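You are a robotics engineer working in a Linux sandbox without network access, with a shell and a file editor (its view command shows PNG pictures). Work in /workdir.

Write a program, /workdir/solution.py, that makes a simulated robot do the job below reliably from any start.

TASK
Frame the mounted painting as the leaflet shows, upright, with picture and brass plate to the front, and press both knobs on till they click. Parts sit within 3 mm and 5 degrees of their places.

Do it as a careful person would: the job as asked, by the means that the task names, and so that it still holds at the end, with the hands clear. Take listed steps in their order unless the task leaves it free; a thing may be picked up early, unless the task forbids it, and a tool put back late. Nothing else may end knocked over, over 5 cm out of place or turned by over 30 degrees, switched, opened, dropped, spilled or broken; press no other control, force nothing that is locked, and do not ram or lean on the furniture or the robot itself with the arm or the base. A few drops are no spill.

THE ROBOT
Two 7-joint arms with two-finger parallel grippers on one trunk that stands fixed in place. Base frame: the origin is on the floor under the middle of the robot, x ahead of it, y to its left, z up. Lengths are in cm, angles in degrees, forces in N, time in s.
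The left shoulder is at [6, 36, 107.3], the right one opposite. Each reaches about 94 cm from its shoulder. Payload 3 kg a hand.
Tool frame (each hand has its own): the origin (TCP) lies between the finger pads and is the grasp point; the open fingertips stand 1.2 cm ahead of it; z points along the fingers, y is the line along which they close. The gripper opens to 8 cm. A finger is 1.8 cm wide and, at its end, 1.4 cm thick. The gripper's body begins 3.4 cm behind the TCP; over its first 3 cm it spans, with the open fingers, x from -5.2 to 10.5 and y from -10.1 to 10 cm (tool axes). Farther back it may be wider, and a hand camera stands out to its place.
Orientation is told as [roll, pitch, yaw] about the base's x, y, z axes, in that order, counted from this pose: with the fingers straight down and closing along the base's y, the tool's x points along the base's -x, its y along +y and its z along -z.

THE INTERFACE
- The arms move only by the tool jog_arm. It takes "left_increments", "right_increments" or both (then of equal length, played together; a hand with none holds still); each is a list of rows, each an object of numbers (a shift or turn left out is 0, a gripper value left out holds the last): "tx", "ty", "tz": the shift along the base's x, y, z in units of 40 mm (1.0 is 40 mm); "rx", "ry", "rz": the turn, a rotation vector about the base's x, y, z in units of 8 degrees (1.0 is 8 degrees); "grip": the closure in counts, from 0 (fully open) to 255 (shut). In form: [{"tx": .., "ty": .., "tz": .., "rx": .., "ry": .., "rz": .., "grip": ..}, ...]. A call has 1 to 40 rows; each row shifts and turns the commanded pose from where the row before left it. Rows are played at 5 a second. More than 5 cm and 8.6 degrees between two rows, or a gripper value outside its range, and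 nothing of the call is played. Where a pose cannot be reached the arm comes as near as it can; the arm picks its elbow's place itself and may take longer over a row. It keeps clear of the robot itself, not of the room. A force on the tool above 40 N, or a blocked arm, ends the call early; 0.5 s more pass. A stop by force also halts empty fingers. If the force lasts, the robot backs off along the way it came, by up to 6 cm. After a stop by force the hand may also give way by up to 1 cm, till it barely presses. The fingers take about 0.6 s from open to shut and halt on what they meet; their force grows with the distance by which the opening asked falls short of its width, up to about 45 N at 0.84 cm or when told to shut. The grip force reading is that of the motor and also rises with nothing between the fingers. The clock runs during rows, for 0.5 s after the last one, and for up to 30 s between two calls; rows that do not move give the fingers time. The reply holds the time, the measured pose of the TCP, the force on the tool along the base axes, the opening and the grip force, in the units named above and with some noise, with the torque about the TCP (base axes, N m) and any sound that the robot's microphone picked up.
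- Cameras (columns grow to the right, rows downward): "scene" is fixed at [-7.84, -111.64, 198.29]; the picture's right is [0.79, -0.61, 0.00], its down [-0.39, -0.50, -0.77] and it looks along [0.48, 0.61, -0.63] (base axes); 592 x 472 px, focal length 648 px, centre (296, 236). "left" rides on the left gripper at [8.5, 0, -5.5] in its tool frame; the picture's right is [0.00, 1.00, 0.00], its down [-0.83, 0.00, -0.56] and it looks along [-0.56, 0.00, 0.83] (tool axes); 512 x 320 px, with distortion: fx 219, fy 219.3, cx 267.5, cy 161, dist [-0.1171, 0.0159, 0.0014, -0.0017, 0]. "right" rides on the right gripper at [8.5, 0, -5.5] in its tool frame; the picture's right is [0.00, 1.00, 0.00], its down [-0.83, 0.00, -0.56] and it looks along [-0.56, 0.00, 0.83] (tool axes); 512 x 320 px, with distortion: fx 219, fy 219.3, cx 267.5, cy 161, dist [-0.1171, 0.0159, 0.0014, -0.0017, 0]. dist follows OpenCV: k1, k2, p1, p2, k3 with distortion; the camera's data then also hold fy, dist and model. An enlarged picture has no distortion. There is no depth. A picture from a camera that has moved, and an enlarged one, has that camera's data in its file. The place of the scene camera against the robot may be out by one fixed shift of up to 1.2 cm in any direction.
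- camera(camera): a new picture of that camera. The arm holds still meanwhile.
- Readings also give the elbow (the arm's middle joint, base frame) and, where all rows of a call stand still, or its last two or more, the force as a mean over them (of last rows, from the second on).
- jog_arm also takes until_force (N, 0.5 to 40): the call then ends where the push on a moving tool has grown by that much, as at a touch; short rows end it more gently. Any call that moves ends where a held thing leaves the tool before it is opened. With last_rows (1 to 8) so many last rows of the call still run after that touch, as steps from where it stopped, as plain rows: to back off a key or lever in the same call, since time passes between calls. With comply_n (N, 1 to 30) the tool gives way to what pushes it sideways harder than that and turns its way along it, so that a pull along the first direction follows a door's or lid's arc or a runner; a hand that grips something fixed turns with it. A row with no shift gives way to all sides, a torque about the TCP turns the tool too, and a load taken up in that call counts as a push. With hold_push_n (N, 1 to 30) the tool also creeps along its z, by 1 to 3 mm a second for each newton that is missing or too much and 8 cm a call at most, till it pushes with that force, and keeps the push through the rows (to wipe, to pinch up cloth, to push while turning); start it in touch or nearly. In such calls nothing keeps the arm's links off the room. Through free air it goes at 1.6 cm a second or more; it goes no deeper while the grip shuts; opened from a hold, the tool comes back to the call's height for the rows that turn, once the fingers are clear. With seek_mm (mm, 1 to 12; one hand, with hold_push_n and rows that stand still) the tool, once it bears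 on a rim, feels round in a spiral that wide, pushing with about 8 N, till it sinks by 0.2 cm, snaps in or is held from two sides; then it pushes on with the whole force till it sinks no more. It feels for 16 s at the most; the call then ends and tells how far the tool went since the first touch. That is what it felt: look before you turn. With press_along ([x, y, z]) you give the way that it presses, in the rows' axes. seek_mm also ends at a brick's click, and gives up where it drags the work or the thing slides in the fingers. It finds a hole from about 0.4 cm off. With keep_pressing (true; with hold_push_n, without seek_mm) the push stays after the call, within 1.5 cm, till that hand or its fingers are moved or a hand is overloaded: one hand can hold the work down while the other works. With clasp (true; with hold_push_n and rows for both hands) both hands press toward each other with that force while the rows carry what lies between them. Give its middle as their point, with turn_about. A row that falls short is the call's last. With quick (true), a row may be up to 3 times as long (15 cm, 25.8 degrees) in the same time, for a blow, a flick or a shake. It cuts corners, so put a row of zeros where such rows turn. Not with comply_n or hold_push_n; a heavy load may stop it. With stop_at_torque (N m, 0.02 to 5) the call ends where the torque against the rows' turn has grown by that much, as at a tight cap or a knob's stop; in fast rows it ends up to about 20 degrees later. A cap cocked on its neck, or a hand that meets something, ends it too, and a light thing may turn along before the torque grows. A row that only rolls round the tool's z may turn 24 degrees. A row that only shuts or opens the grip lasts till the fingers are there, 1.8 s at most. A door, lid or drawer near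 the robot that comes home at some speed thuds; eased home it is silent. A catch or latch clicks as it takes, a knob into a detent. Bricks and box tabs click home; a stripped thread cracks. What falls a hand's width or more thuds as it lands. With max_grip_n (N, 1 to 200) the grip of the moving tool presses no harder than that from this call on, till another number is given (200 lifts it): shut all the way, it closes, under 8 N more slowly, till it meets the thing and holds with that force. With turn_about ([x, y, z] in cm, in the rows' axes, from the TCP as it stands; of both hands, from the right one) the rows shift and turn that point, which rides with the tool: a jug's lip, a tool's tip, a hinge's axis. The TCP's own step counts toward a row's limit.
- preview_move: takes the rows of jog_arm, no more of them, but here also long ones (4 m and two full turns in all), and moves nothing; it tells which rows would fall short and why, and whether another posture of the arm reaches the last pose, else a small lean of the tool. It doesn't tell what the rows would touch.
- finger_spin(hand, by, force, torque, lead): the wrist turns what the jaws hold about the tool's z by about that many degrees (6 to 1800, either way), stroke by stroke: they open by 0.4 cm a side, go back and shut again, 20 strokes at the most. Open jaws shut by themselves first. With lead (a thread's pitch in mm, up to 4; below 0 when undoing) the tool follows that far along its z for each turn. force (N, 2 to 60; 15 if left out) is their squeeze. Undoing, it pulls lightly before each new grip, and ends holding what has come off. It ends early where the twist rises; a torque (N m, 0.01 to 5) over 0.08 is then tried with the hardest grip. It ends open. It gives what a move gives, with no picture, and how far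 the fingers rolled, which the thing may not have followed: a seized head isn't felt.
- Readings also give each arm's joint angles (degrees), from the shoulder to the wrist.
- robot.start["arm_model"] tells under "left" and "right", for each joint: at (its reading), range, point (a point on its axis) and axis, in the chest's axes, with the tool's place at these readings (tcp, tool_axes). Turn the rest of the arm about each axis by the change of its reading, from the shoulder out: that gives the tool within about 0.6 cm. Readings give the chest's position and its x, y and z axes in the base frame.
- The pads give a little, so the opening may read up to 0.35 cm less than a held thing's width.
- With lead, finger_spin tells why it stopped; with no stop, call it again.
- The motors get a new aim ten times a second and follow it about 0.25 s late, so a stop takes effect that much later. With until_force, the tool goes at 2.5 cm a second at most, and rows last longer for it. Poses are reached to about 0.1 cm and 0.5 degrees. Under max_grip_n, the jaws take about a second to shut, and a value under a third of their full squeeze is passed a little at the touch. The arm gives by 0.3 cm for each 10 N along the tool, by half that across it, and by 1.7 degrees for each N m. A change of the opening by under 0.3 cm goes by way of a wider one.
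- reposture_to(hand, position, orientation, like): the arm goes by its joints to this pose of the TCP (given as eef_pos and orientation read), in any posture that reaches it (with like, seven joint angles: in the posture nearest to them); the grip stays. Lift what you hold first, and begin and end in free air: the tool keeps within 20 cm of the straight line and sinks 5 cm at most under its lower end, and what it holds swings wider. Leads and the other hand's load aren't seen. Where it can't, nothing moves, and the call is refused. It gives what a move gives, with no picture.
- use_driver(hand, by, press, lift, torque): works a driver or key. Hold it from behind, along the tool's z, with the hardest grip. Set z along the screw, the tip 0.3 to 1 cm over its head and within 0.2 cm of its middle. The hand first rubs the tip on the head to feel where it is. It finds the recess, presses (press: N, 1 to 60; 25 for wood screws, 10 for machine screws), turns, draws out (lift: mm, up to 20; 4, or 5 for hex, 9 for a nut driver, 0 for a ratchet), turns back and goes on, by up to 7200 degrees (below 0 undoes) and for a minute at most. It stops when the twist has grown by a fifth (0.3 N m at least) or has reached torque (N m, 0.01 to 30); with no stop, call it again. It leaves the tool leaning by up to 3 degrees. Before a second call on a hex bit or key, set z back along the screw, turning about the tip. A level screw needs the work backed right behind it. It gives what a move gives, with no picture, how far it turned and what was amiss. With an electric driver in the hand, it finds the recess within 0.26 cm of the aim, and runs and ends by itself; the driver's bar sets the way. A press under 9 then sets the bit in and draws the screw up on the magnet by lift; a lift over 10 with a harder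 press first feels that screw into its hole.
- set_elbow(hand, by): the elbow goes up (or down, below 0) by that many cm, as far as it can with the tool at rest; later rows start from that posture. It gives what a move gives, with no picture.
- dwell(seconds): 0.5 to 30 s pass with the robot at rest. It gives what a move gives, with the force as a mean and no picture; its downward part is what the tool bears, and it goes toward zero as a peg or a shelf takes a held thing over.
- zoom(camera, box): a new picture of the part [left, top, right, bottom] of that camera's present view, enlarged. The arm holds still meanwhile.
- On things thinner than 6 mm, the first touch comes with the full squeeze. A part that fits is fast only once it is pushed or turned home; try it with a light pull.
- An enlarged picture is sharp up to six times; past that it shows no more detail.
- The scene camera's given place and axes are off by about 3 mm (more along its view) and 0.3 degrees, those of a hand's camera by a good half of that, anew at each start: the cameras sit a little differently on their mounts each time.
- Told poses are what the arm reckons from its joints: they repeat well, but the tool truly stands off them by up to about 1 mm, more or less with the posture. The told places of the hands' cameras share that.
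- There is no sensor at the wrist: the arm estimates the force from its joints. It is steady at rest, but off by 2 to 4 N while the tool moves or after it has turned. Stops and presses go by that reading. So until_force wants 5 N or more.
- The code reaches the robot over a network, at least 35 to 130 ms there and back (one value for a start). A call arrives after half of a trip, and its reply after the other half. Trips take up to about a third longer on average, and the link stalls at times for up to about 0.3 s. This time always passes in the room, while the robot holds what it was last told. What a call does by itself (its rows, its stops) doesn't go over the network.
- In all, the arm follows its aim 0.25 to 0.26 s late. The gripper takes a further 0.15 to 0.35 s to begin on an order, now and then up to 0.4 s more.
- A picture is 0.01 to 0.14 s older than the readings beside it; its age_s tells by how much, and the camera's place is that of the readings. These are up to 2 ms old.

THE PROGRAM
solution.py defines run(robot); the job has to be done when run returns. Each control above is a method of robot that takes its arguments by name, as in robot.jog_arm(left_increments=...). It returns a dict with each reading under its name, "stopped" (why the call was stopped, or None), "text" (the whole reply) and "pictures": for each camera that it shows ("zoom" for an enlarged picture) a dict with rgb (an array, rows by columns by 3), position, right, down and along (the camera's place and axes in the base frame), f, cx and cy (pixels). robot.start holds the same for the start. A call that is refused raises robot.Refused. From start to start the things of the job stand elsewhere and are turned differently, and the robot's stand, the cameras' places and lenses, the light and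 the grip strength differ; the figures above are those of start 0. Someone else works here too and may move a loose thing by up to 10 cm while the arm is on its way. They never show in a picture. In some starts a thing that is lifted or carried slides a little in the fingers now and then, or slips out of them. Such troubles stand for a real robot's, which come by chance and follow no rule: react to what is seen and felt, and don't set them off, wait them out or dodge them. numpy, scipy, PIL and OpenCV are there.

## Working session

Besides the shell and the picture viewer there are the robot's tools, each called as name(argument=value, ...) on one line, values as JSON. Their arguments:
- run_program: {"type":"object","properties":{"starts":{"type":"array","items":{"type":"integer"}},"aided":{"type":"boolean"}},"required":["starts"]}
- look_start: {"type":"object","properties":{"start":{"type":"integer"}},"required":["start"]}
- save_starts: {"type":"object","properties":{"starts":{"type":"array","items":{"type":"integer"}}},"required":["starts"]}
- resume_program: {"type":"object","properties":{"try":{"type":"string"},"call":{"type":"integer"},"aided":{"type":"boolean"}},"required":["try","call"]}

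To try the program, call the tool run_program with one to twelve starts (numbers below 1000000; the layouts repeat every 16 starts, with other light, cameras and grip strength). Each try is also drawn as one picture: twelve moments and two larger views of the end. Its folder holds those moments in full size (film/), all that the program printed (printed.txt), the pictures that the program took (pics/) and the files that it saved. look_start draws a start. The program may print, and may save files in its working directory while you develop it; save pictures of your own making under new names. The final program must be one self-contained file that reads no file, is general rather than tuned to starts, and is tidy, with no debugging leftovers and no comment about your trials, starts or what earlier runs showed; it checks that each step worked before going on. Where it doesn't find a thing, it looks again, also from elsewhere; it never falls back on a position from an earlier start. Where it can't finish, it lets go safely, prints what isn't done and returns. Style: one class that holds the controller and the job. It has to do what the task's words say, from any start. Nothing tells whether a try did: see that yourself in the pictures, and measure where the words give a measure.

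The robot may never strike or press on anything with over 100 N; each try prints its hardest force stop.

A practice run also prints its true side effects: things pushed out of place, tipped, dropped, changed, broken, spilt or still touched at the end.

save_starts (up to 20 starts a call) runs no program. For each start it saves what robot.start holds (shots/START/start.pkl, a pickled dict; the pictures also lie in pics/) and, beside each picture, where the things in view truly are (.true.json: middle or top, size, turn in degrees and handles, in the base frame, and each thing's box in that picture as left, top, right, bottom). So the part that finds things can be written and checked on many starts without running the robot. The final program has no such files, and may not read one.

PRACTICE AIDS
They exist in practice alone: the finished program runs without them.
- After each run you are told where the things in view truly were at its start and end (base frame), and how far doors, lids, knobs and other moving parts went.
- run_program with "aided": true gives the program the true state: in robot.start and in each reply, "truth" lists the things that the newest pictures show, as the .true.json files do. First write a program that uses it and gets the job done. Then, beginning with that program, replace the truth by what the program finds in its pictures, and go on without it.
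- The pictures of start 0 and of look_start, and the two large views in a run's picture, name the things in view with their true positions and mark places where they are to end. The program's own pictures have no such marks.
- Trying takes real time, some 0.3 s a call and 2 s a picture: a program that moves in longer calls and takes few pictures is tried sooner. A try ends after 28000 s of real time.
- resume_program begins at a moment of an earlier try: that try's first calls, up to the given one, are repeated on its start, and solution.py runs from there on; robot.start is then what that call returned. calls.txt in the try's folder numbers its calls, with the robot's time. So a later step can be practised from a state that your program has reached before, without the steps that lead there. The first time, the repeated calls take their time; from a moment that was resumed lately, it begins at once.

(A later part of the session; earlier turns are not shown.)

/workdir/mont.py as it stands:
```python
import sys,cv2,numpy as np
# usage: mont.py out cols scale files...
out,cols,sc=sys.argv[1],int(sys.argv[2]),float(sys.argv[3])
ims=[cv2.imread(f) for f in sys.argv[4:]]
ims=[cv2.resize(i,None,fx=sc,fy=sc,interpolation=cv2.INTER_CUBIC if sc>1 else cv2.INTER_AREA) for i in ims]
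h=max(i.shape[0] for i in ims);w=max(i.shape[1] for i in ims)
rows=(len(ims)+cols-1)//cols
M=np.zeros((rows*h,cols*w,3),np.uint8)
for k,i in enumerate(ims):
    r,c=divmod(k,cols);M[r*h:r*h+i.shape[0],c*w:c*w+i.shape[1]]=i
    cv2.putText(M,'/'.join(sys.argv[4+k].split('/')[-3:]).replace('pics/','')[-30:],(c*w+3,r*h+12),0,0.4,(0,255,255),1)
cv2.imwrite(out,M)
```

View /tmp/a.png

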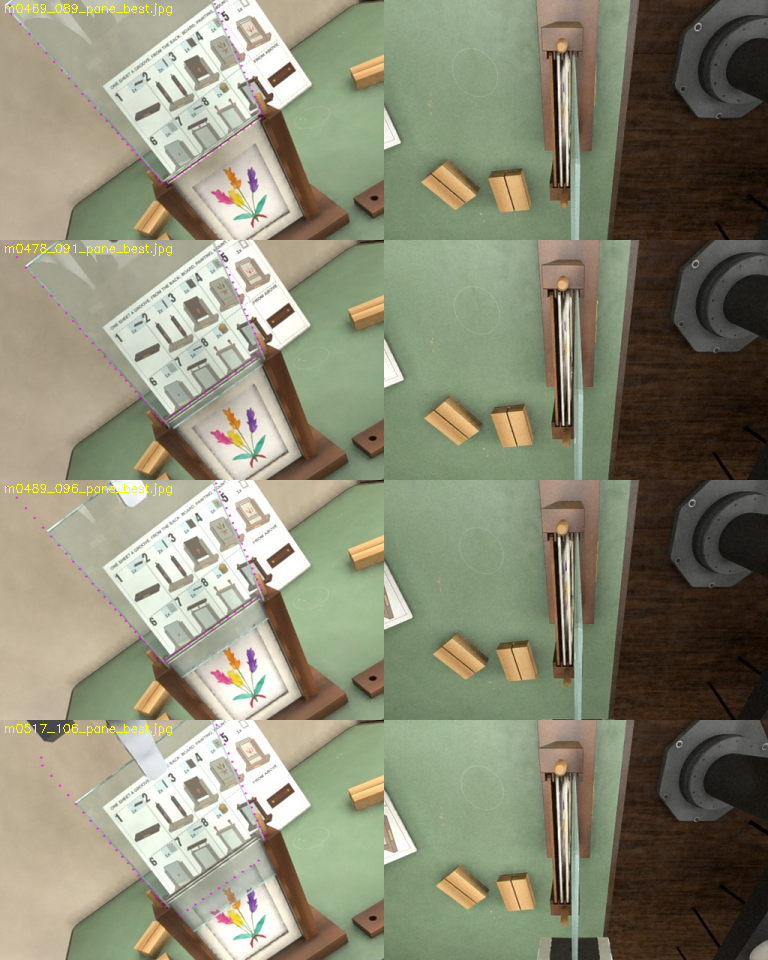

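```bash
cd /workdir/runs/020_start51; python3 ../../mont.py /tmp/a.png 2 1.2 m0519_109_post.jpg m0651_*_post.jpg ../020_start50/m0286_*post.jpg ../020_start50/m0286_050_board_best.jpg; cd ../../dev; ./lg 020 51 636 653 230; ./lg 020 50 272 300 230; grep -h "_post \[('post'.*('post'" ../runs/020_start*/log.txt | sed 's/.*_post //' | python3 -c "
import sys,re
import numpy as np
L=[]
for l in sys.stdin:
    n=[float(x) for x in re.findall(r'-?\d+\.?\d*',l)]
    L.append([n[5],n[13]])
L=np.array(L); print(len(L)); print(np.sort(L[:,0]).round(1)); print(np.sort(L[:,1]).round(1))"
```

```text
[636 991s] jog right {'uf': 8} [63.46, -6.5, 105.37] F [-0.4, -0.5, -0.5] w 0.18 []
[638 991s] m0638_133_pane_best 0.81 [-0.09 0. -1.6 0. -1.48 -0. ] NOTE slid
[638 991s] fit m0638_134_pane [('pane', 0.78, 98, ([ 0. , -0.04, 0.02, -1.88, 0.01, -0.01])), ('plinth', 0.92, 408, ([ 0.06, 0. , -0.01, 0.25, -0.21, -0.03]))] [([ 0.08, 0.1 , -0.04, 0.1 , 0.32, -0.19])]
[638 991s] fit m0638_135_post [('post', 0.84, 55, ([-0.01, -0.02, -0. , -0.22, -0.06, 1.06])), ('post', 0.95, 87, ([-0.01, 0.02, -0. , 0.5 , -0.01, -0.13]))] 
[638 991s] TAP pane right [0.05 0.06] OUT depth -0.77 foot [ 0.05 -0.06] [-0.05 0.01 0.08]
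[641 995s] jog right {'uf': 8} [63.4, -6.47, 105.3] F [-0.6, 0.1, 1.1] w 0.18 []
[643 995s] m0643_136_pane_best 0.82 [ 0.01 -0. 0.08 0. 0.26 -0. ] 
[643 995s] fit m0643_137_pane [('pane', 0.92, 86, ([ 0. , -0.08, -0.2 , 0.5 , -0. , 0. ])), ('plinth', 0.94, 407, ([-0.05, -0.05, -0.01, 0.39, -0.16, 0.08]))] [([ 0.04, -0. , -0.05, 0.21, 0.3 , -0.26])]
[645 998s] settled 2 miss [-0.01 -0.03 -0.13] [-0.04 -0.34 -0.02]
[646 1001s] jog right {'uf': 6} [63.29, -6.86, 104.75] F [1.2, -2.5, -0.5] w 0.18 []
[647 1004s] jog right {'uf': 8} [63.23, -6.4, 103.97] F [0.6, -1.3, 0.5] w 0.18 []
[649 1004s] m0649_138_pane_best 0.84 [-0.05 -0. 0.65 0. 0.2 -0. ] 
[649 1004s] fit m0649_139_pane [('pane', 0.79, 77, ([ 0. , 0. , -0.23, -0.09, -0. , 0. ])), ('plinth', 0.95, 400, ([-0.04, 0.04, -0.02, 0.23, -0.22, -0.15]))] [([ 0.01, 0.08, -0.03, 0.16, 0.33, -0.2 ])]
[649 1004s] fit m0649_140_post [('post', 0.85, 39, ([-0.01, -0.01, -0. , -0.12, -0.23, 1.03])), ('post', 0.94, 87, ([-0. , 0.01, -0. , 0.13, -0.05, 0.34]))] 
[649 1004s] TAP pane right [-0.09 -0.02] in depth 1.75 foot [-0.09 -0.03] [-0.18 0.01 0.05]
[650 1008s] jog right {'uf': 9} [63.33, -6.44, 96.63] F [-1.2, 1.1, 0.9] w 0.18 []
[651 1008s] fit m0651_141_post [('post', 0.87, 45, ([ 0.04, -0.03, 0. , -0.18, 0.43, 1.52])), ('post', 1.0, 53, ([ 0.04, -0. , 0. , 1.23, 0.78, 0.79]))] 
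[651 1008s] NOTE wedged
[652 1012s] TROUBLE the pane jams in its grooves ['install', 'install', 'push_home']
[274 451s] m0274_046_board_best 1.08 [ 0.08 0.01 0.17 -0.01 -0.03 -0. ] 
[274 451s] fit m0274_047_board [('board', 1.0, 75, ([ 0.01, 0.01, 0.12, -0.05, -0.01, 0. ])), ('plinth', 0.99, 257, ([-0.06, -0.06, -0.01, 0.03, -0.17, 0.13]))] [([-0.14, 0.01, 0.06, -0.03, -0.13, 0. ])]
[276 454s] jog left {'uf': 8} [65.79, -3.57, 112.11] F [-0.6, -0.1, 1.9] w 0.21 []
[278 454s] m0278_048_board_best 1.08 [-0.08 0.01 0.07 -0.01 -0.28 0. ] 
[278 454s] fit m0278_049_board [('board', 1.0, 82, ([ 0. , 0.09, 0.06, 0.15, -0.01, -0. ])), ('plinth', 0.98, 305, ([-0.03, 0.02, 0.02, -0. , -0.16, -0.09]))] [([-0.08, 0.03, 0.04, 0.05, -0.1 , 0.04])]
[282 458s] settled 4 miss [-0.01 -0.02 -0.18] [-0.04 0.05 0.01]
[283 461s] jog left {'uf': 6} [65.79, -2.91, 111.13] F [0.2, 1.1, 0.4] w 0.21 []
[284 464s] jog left {'uf': 8} [65.86, -3.31, 110.92] F [0.3, 1.8, 6.3] w 0.21 []
[286 464s] m0286_050_board_best 1.05 [-0.89 0. -0.19 -0.01 -3.09 0. ] NOTE slid
[286 464s] fit m0286_051_board [('board', 1.0, 79, ([ 0. , 0.02, -0.01, 0.18, -0.01, 0. ])), ('plinth', 0.83, 307, ([-0.01, -0.02, -0. , -0.05, -0.08, 0.26]))] [([-0.16, -0.01, 0.07, -0.01, -0.07, -0.01])]
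[286 464s] fit m0286_052_post [('post', 0.99, 132, ([ 0.03, 0.02, 0. , 0.06, -0.09, 1.29])), ('post', 0.6, 84, ([ 0.03, -0.02, -0. , 1.29, -0.08, -0.05]))] 
[286 464s] NOTE wedged
[286 464s] TAP board left [0. 0.] OUT depth -0.1 foot [ 0.13 -0.75] [-3.5 -0.3 -0.07]
[289 468s] jog left {'uf': 8} [65.86, -3.55, 112.09] F [0.8, -0.2, -1.0] w 0.21 []
[291 468s] m0291_053_board_best 1.08 [-0.12 0. -0.05 -0.01 -0.48 0. ] 
[291 468s] fit m0291_054_board [('board', 1.0, 81, ([ 0.01, 0.11, 0.06, 0.16, -0.01, -0. ])), ('plinth', 0.98, 308, ([-0.02, 0. , 0.02, -0.04, -0.12, -0.2 ]))] [([-0.06, 0.02, 0.08, 0.02, -0.03, 0.1 ])]
[299 476s] settled 8 miss [ 0.01 0.06 -0.39] [0.08 0.2 0.04]
[300 478s] jog left {'uf': 6} [65.81, -2.89, 111.09] F [-0.1, 0.8, -0.6] w 0.21 []
82
[-0.8 -0.4 -0.4 -0.3 -0.3 -0.2 -0.2 -0.2 -0.2 -0.2 -0.2 -0.2 -0.2 -0.2
 -0.2 -0.1 -0.1 -0.1 -0.1 -0.1 -0.1 -0.1 -0.1 -0.1 -0.1 -0.1 -0.1 -0.1
 -0.1 -0.1 -0.1 -0.1 -0.1 -0.1 -0.1 -0.1 -0.1 -0.1 -0.1 -0.1 -0.1 -0.1
 -0.1 -0.1 -0.  -0.  -0.  -0.  -0.  -0.  -0.  -0.  -0.  -0.  -0.  -0.
 -0.  -0.  -0.   0.   0.   0.   0.   0.   0.   0.1  0.1  0.1  0.1  0.1
  0.1  0.1  0.1  0.1  0.2  0.2  0.2  0.2  0.2  0.4  0.4  0.4]
[-1.4 -0.8 -0.5 -0.4 -0.3 -0.3 -0.3 -0.2 -0.2 -0.2 -0.1 -0.1 -0.  -0.
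 -0.  -0.  -0.  -0.   0.  -0.   0.   0.   0.   0.   0.   0.   0.   0.
  0.   0.   0.   0.   0.   0.   0.   0.   0.   0.   0.1  0.1  0.1  0.1
  0.1  0.1  0.1  0.1  0.1  0.1  0.1  0.1  0.1  0.1  0.1  0.1  0.1  0.1
  0.1  0.2  0.2  0.2  0.2  0.2  0.2  0.2  0.2  0.2  0.2  0.3  0.3  0.3
  0.4  0.4  0.4  0.5  0.5  0.5  0.6  0.8  0.9  1.1  1.2  1.3]
```

View /tmp/a.png

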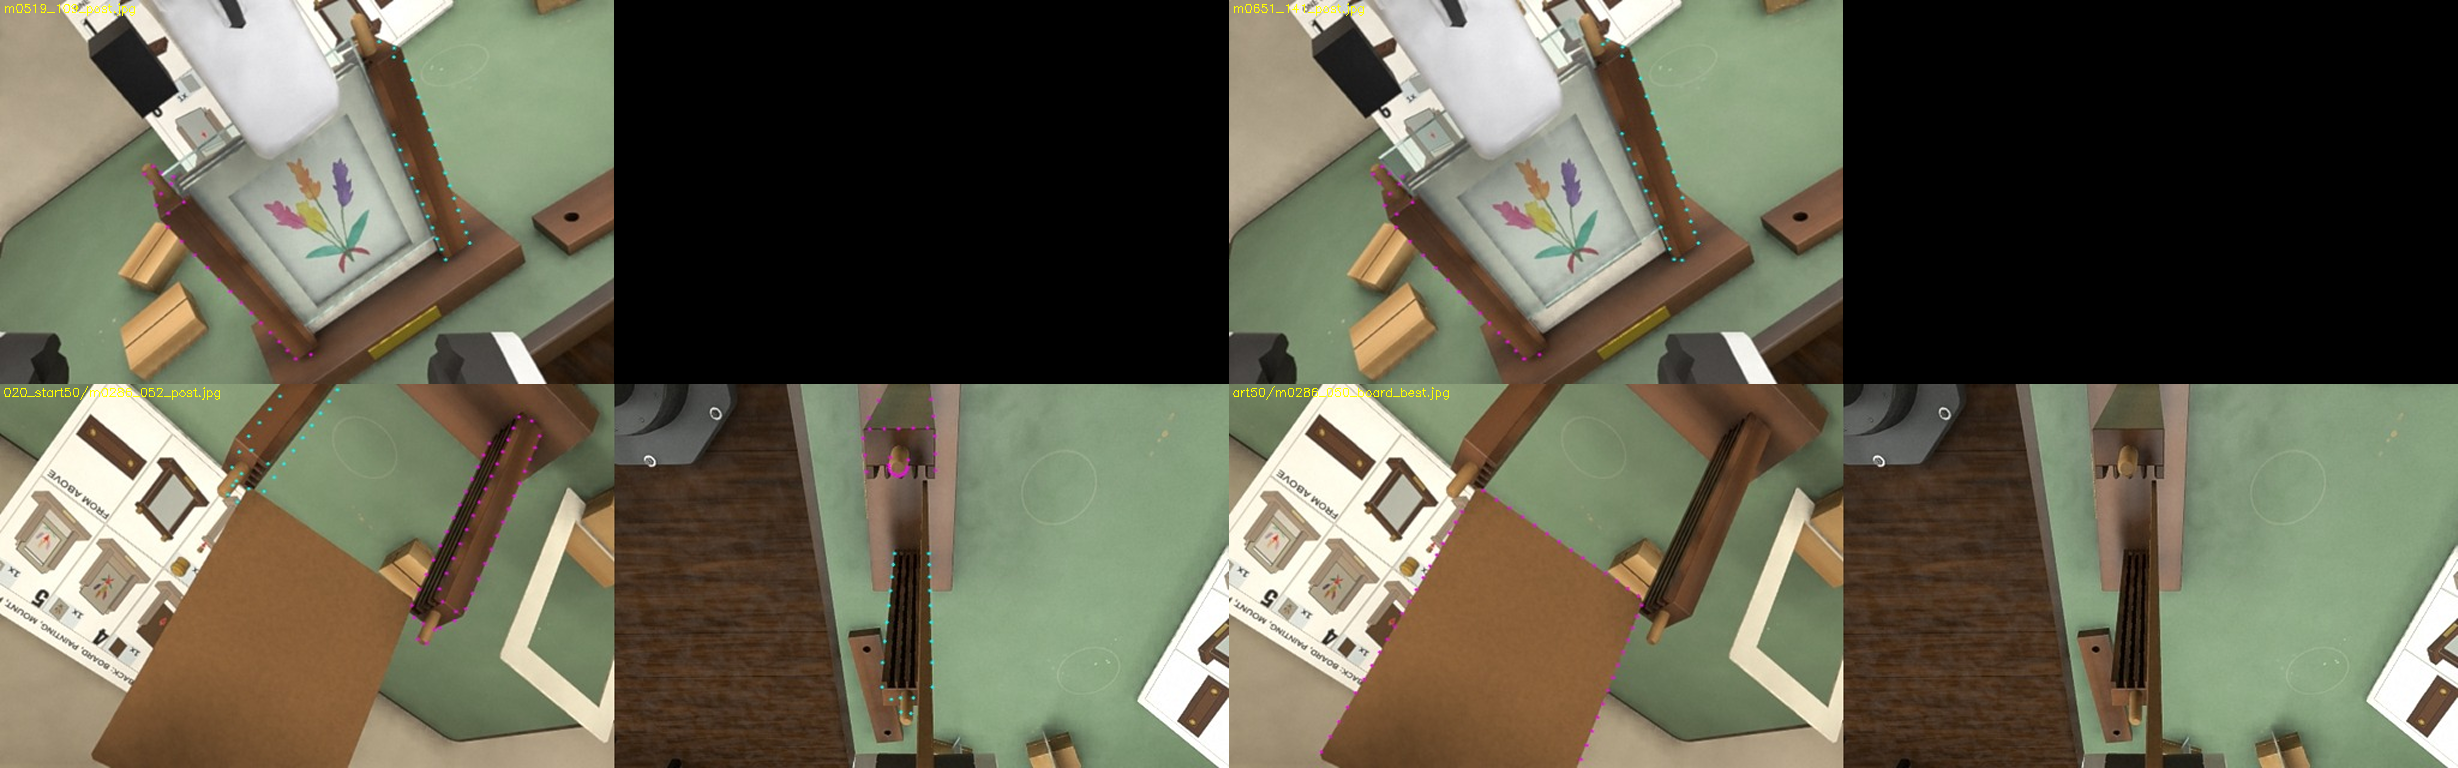

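```bash
cd /workdir/dev; sed -n 330,596p geo.py; cat ed.py
```

```text
    return shapes


SHAPES = make_shapes()


def resting_poses(kind):
    """The ways in which a part can rest on the table, each with the size of its footprint."""
    if kind == "leaflet":
        return [(shift(-4), np.array([8, 42.0]))]
    turns = [np.eye(4)]
    if kind in ("rail", "knob"):
        turns = [turn(Y, angle) for angle in ((0, 90) if kind == "rail" else (0, 85, 180))]
    if kind == "post":
        turns = [turn(Y, end) @ turn(Z, face) for end in (90, -90) for face in (0, 90)]
    middle, half = SHAPES[kind].boxes[0]
    sizes = [2 * np.abs(spin[:3, :3]) @ half for spin in turns]
    if kind == "knob":
        sizes = [np.array([1.5, 1.5, height]) for height in (KNOB_HEIGHT, 2.0, KNOB_HEIGHT)]
    return [(shift(0, 0, size[2] / 2) @ spin @ inverse(middle), size[:2]) for spin, size in zip(turns, sizes)]


def new_part(kind, pose):
    return SimpleNamespace(kind=kind, pose=pose, block=None, examined=False, seat=None, home=False,
                           holder=None, in_hand=None, width=None, origin=None)


def boxes_of(parts):
    return [b for part in parts for b in moved(part.pose, SHAPES[part.kind].boxes)]


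def corners_of(boxes):
    signs = np.array(list(itertools.product((-1, 1), repeat=3)))
    return np.concatenate([apply(middle, signs * half) for middle, half in boxes])


def middle_of(part):
    return (part.pose @ SHAPES[part.kind].boxes[0][0])[:3, 3]


# ---------------------------------------------------------------- seeing

CELL = 0.25


def project(view, points):
    local = (points - view.pose[:3, 3]) @ view.pose[:3, :3]
    return local[..., :2] / np.maximum(local[..., 2:], 0.1) * view.focal + view.centre


def in_picture(view, pixels, border=0):
    return ((pixels > border) & (pixels < np.array(view.rgb.shape[1::-1]) - 1 - border)).all(-1)


def sample(image, pixels):
    flat = pixels.reshape(-1, pixels.shape[-2], 2).astype(np.float32)
    values = cv2.remap(image, flat, None, cv2.INTER_LINEAR, borderMode=cv2.BORDER_REPLICATE)
    return values.reshape(pixels.shape[:-1] + image.shape[2:])


def hidden(eye, points, boxes, grow=0.0):
    """Which of the points lie behind one of the boxes as seen from the eye."""
    if not boxes or not len(points):
        return np.zeros(len(points), bool)
    poses, halves = stacked(boxes)
    halves = (halves + grow)[:, None]
    start = np.einsum("bki,bk->bi", poses[:, :3, :3], eye - poses[:, :3, 3])[:, None]
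    ray = (points - eye) @ poses[:, :3, :3]
    ray[np.abs(ray) < 1e-9] = 1e-9
    a, b = (-halves - start) / ray, (halves - start) / ray
    enter, leave = np.minimum(a, b).max(-1), np.maximum(a, b).min(-1)
    return ((enter < leave) & (enter > 0) & (enter < 1)).any(0)


def edge_points(view, group, others, spacing=7.0):
    """Points on the visible edges of a group of parts, with the edges' directions and numbers."""
    eye = view.pose[:3, 3]
    ends, seen = [], []
    for part in group:
        edges = SHAPES[part.kind].edges
        sight = unit(apply(inverse(part.pose), eye) - (edges[:, :3] + edges[:, 3:6]) / 2)
        first, second = (sight * edges[:, 6:9]).sum(1), (sight * edges[:, 9:12]).sum(1)
        shown = (first * second <= 0) | ((edges[:, 12] > 0) & (np.minimum(first, second) > 0.12))
        edge_on = part.holder and part.kind in GROOVE_X and np.abs(sight[:, 0]).max() < 0.3
        seen.append(shown & (not edge_on))
        ends.append(apply(part.pose, edges[:, :6].reshape(-1, 2, 3)))
    ends = np.concatenate(ends)[np.concatenate(seen)]
    length = np.linalg.norm(np.diff(project(view, ends), axis=1)[:, 0], axis=1)
    counts = np.where(length > 1.5, np.clip(length / spacing, 1, 120), 0).astype(int)
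    number = np.repeat(np.arange(len(ends)), counts)
    share = (np.arange(len(number)) - (np.cumsum(counts) - counts)[number] + 0.5) / counts[number]
    along = (ends[:, 1] - ends[:, 0])[number]
    points = ends[number, 0] + share[:, None] * along
    keep = in_picture(view, project(view, points), 4) & ((points - eye) @ view.pose[:3, 2] > 3)
    solid = [p for p in group + others if p.kind != "pane"]
    keep[keep] = ~(hidden(eye, points[keep], boxes_of([p for p in solid if p.kind != "knob"]), -0.04)
                   | hidden(eye, points[keep], view.robot, 0.15))
    return points[keep], unit(along[keep]), number[keep]


def edge_normals(view, points, directions):
    pixels = project(view, points)
    tangent = unit(project(view, points + 0.01 * directions) - pixels + 1e-9)
    return pixels, tangent[..., ::-1] * [-1, 1]


def edge_offsets(view, pixels, normals, number, reach):
    """How far along its normal the likeliest picture edge lies from each pixel, and its strength."""
    steps = np.arange(-reach - 2, reach + 2.1, 0.5)
    line = pixels[:, None] + steps[:, None] * normals[:, None]
    beside = 2 * (normals[:, ::-1] * [-1, 1])[:, None]
    profile = sum(sample(view.lab, line + k * beside) for k in (-1, 0, 1)) / 3
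    slope = np.linalg.norm(profile[:, 2:] - profile[:, :-2], axis=-1)
    same = (number[1:] == number[:-1])[:, None]
    pooled = slope.copy()
    pooled[1:] += 0.5 * np.where(same, slope[:-1], slope[1:])
    pooled[:-1] += 0.5 * np.where(same, slope[1:], slope[:-1])
    pooled[[0, -1]] += 0.5 * slope[[0, -1]]
    before, here, after = pooled[:, :-2] / 2, pooled[:, 1:-1] / 2, pooled[:, 2:] / 2
    steps = steps[2:-2]
    merit = np.where((here > before) & (here >= after), here / (here + 3), 0) * np.exp(-0.7 * (steps / reach) ** 2)
    rows, best = np.arange(len(merit)), merit.argmax(1)
    before, here, after = before[rows, best], here[rows, best], after[rows, best]
    offsets = steps[best] + 0.25 * np.clip((after - before) / np.maximum(2 * here - before - after, 1e-6), -1, 1)
    return offsets, np.where(merit[rows, best] > 0, here, 0)


def edge_field(view, blur):
    """The picture's edges as a blurred field of doubled gradient angles."""
    dx, dy = (cv2.Sobel(view.lab, cv2.CV_32F, k, 1 - k) / 8 for k in (1, 0))
    xx, yy, xy = (dx * dx).sum(-1), (dy * dy).sum(-1), (dx * dy).sum(-1)
    return cv2.GaussianBlur(np.dstack([xx - yy, 2 * xy]) / (xx + yy + 2.5)[..., None], (0, 0), blur)


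def move_group(group, motion):
    for part in group:
        part.pose = squared(motion @ part.pose)


def edge_weights(number):
    """Weights for the points of numbered edges, so that the long edges don't outvote the short ones."""
    return np.maximum(1, np.bincount(number)[number] / 5) ** -0.6


def likely_motions(views, group, others, motions, grain, count=1):
    """Some of the motions, well apart, that lay the group's edges best on the pictures' edges."""
    scores = np.zeros(len(motions))
    for view in views:
        points, directions, number = edge_points(view, group, others, 10.0)
        if len(points) < 5:
            continue
        field = edge_field(view, max(1.0, grain * view.focal / np.median(np.linalg.norm(points - view.pose[:3, 3], axis=1))))
        spins = motions[:, :3, :3].transpose(0, 2, 1)
        pixels, normals = edge_normals(view, points @ spins + motions[:, None, :3, 3], directions @ spins)
        doubled = np.stack([normals[..., 0] ** 2 - normals[..., 1] ** 2, 2 * normals[..., 0] * normals[..., 1]], -1)
        scores += ((sample(field, pixels) * doubled).sum(-1) * in_picture(view, pixels)) @ edge_weights(number)
    corners = corners_of(boxes_of(group)[:1]) @ motions[:, :3, :3].transpose(0, 2, 1) + motions[:, None, :3, 3]
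    best = []
    for _ in range(count):
        best.append(scores.argmax())
        scores[np.linalg.norm(corners - corners[best[-1]], axis=-1).max(1) < 0.55] = -np.inf
    return list(motions[best])


def plane_motions(frame, reach, step, swing, swing_step):
    """Shifts along a frame's x and y with turns about its z, as motions in the base frame."""
    offsets = np.arange(-reach, reach + 1e-6, step)
    shifts = np.array([shift(x, y) for x in offsets for y in offsets])
    turns = np.array([turn(Z, a) for a in np.arange(-swing, swing + 1e-6, swing_step)])
    return frame @ (shifts[:, None] @ turns).reshape(-1, 4, 4) @ inverse(frame)


def small_motion(vector):
    return shift(vector[:3]) @ turn(vector[3:6], np.degrees(1))


def fit(views, bodies, others, view_slack=0.0, reaches=(9, 6, 4, 3, 2.5, 2.5)):
    """Lays the edges of rigid groups of parts on the pictures' edges by least squares.

    A body is (group, frame, slack): how far the group may shift along and turn about the
    frame's axes. view_slack tells how far each picture's camera may shift and turn. Returns,
    for each body, the share of its edge points that lie on an edge, and their number.
    """
    slack = [body[2] for body in bodies] + [np.full(6, s) for s in np.broadcast_to(view_slack, len(views))]
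    slack = [np.r_[values[:3], np.radians(values[3:])] for values in slack]
    stiffness = 1 / np.maximum(np.concatenate(slack), 1e-6) ** 2
    total = np.zeros(len(stiffness))
    everything = [part for body in bodies for part in body[0]] + others
    for reach in reaches:
        rows, misses, weights, tallies = [], [], [], np.zeros((len(bodies), 3))
        for (v, view), (b, (group, frame, _)) in itertools.product(enumerate(views, len(bodies)), enumerate(bodies)):
            rest = [part for part in everything if not any(part is member for member in group)]
            points, directions, number = edge_points(view, group, rest)
            if len(points) < 2:
                continue
            pixels, normals = edge_normals(view, points, directions)
            offsets, strength = edge_offsets(view, pixels, normals, number, reach)
            local = apply(inverse(view.pose), points)
            scale = view.focal / local[:, 2:]
            outward = ((pixels - view.centre) * normals).sum(1, keepdims=True)
            slope = np.c_[normals * scale, -outward / local[:, 2:]]
            in_frame = slope @ view.pose[:3, :3].T @ frame[:3, :3]
            row = np.zeros((len(points), len(total)))
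            row[:, 6 * b:6 * b + 6] = np.c_[in_frame, np.cross(apply(inverse(frame), points), in_frame)]
            row[:, 6 * v:6 * v + 6] = np.c_[-slope, -np.cross(local, slope)]
            variance = (0.3 ** 2 + (0.02 * scale[:, 0]) ** 2) * np.maximum(1, np.bincount(number)[number] / 5)
            rows.append(row)
            misses.append(offsets)
            weights.append(np.clip(strength - 0.7, 0, 2.5) / 2.5 / variance)
            on_edge = (strength > 1.0) & (np.abs(offsets) < np.maximum(1.5, 0.04 * scale[:, 0]))
            tallies[b] += edge_weights(number) @ on_edge, edge_weights(number).sum(), len(points)
        if not rows:
            break
        rows, misses, weights = np.concatenate(rows), np.concatenate(misses), np.concatenate(weights)
        step = np.zeros(len(total))
        for width in (1.0, 0.5, 0.35, 0.3):
            weight = weights / (1 + ((misses - rows @ step) / (width * reach)) ** 2) ** 2
            step = np.linalg.solve(rows.T @ (rows * weight[:, None]) + np.diag(stiffness),
                                   rows.T @ (misses * weight) - stiffness * total)
        total += step
        for b, (group, frame, _) in enumerate(bodies):
            move_group(group, frame @ small_motion(step[6 * b:6 * b + 6]) @ inverse(frame))
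        for v, view in enumerate(views, len(bodies)):
            view.pose = view.pose @ small_motion(step[6 * v:6 * v + 6])
    return [(found / max(weight, 1), int(count)) for found, weight, count in tallies]


def make_view(camera, picture, pose, robot_boxes):
    return develop(SimpleNamespace(camera=camera, rgb=np.asarray(picture["rgb"]), pose=pose, robot=robot_boxes,
                                   focal=picture["f"], centre=np.array([picture["cx"], picture["cy"]]) - 0.5))


def develop(view):
    smooth = cv2.GaussianBlur(view.rgb.astype(np.float32) / 255, (0, 0), 0.8)
    view.lab = cv2.cvtColor(smooth, cv2.COLOR_RGB2Lab) * np.float32([0.8, 1, 1])
    view.tint = np.log((smooth[..., 1:2] + 0.04) / (smooth[..., ::2] + 0.04))
    return view


def look_up(view, image, points):
    """The image's values where the points show, and which of the points are in the picture."""
    pixels = project(view, points)
    column, row = (np.clip(pixels[..., k].round(), 0, image.shape[1 - k] - 1).astype(int) for k in (0, 1))
    return image[row, column], in_picture(view, pixels) & ((points - view.pose[:3, 3]) @ view.pose[:3, 2] > 1)


def lattice(middle, half, step):
    """Evenly spread points in a box."""
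    axes = [np.linspace(-h, h, 2 * int(h / step) + 1) if h >= step else [0.0] for h in half]
    return apply(middle, np.stack(np.meshgrid(*axes, indexing="ij"), -1))


def footprint(plan, covered, size, yaws, ring=1.0):
    """How well, and where, a rectangle best fits a covered patch of a plan of the table."""
    centre, found = plan[len(plan) // 2, plan.shape[1] // 2], []
    inner, outer = (tuple(2 * int(s / CELL / 2) + 1 for s in size[::-1] + grow) for grow in (-0.2, 2 * ring + 0.5))
    share = np.prod(inner) / np.prod(outer)
    reach = np.linalg.norm(plan[0, 0] - centre)
    square = lattice(np.eye(4), (reach, reach, 0), CELL)[:, :, 0, :2].astype(np.float32)
    for yaw in yaws:
        spots = square @ turn(Z, yaw)[:2, :2].T.astype(np.float32) + np.float32(centre[:2])
        turned = sample(covered, (spots - np.float32(plan[0, 0, :2]))[..., ::-1] / CELL)
        inside = cv2.blur(turned, inner)
        score = 3 * inside - 2 - (cv2.blur(turned, outer) - share * inside) / (1 - share)
        best = np.unravel_index(score.argmax(), score.shape)
        found.append((float(score[best]), placed(*spots[best], 0, yaw)))
    return max(found, key=lambda entry: entry[0])
def rep(s,a,b):
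    assert s.count(a)>=1,a
    return s.replace(a,b)
def span(s,a,b,new):
    i=s.index(a); j=s.index(b,i); return s[:i]+new+s[j:]
def rd(n): return open('/workdir/dev/'+n).read()
def wr(n,s): open('/workdir/dev/'+n,'w').write(s)
```

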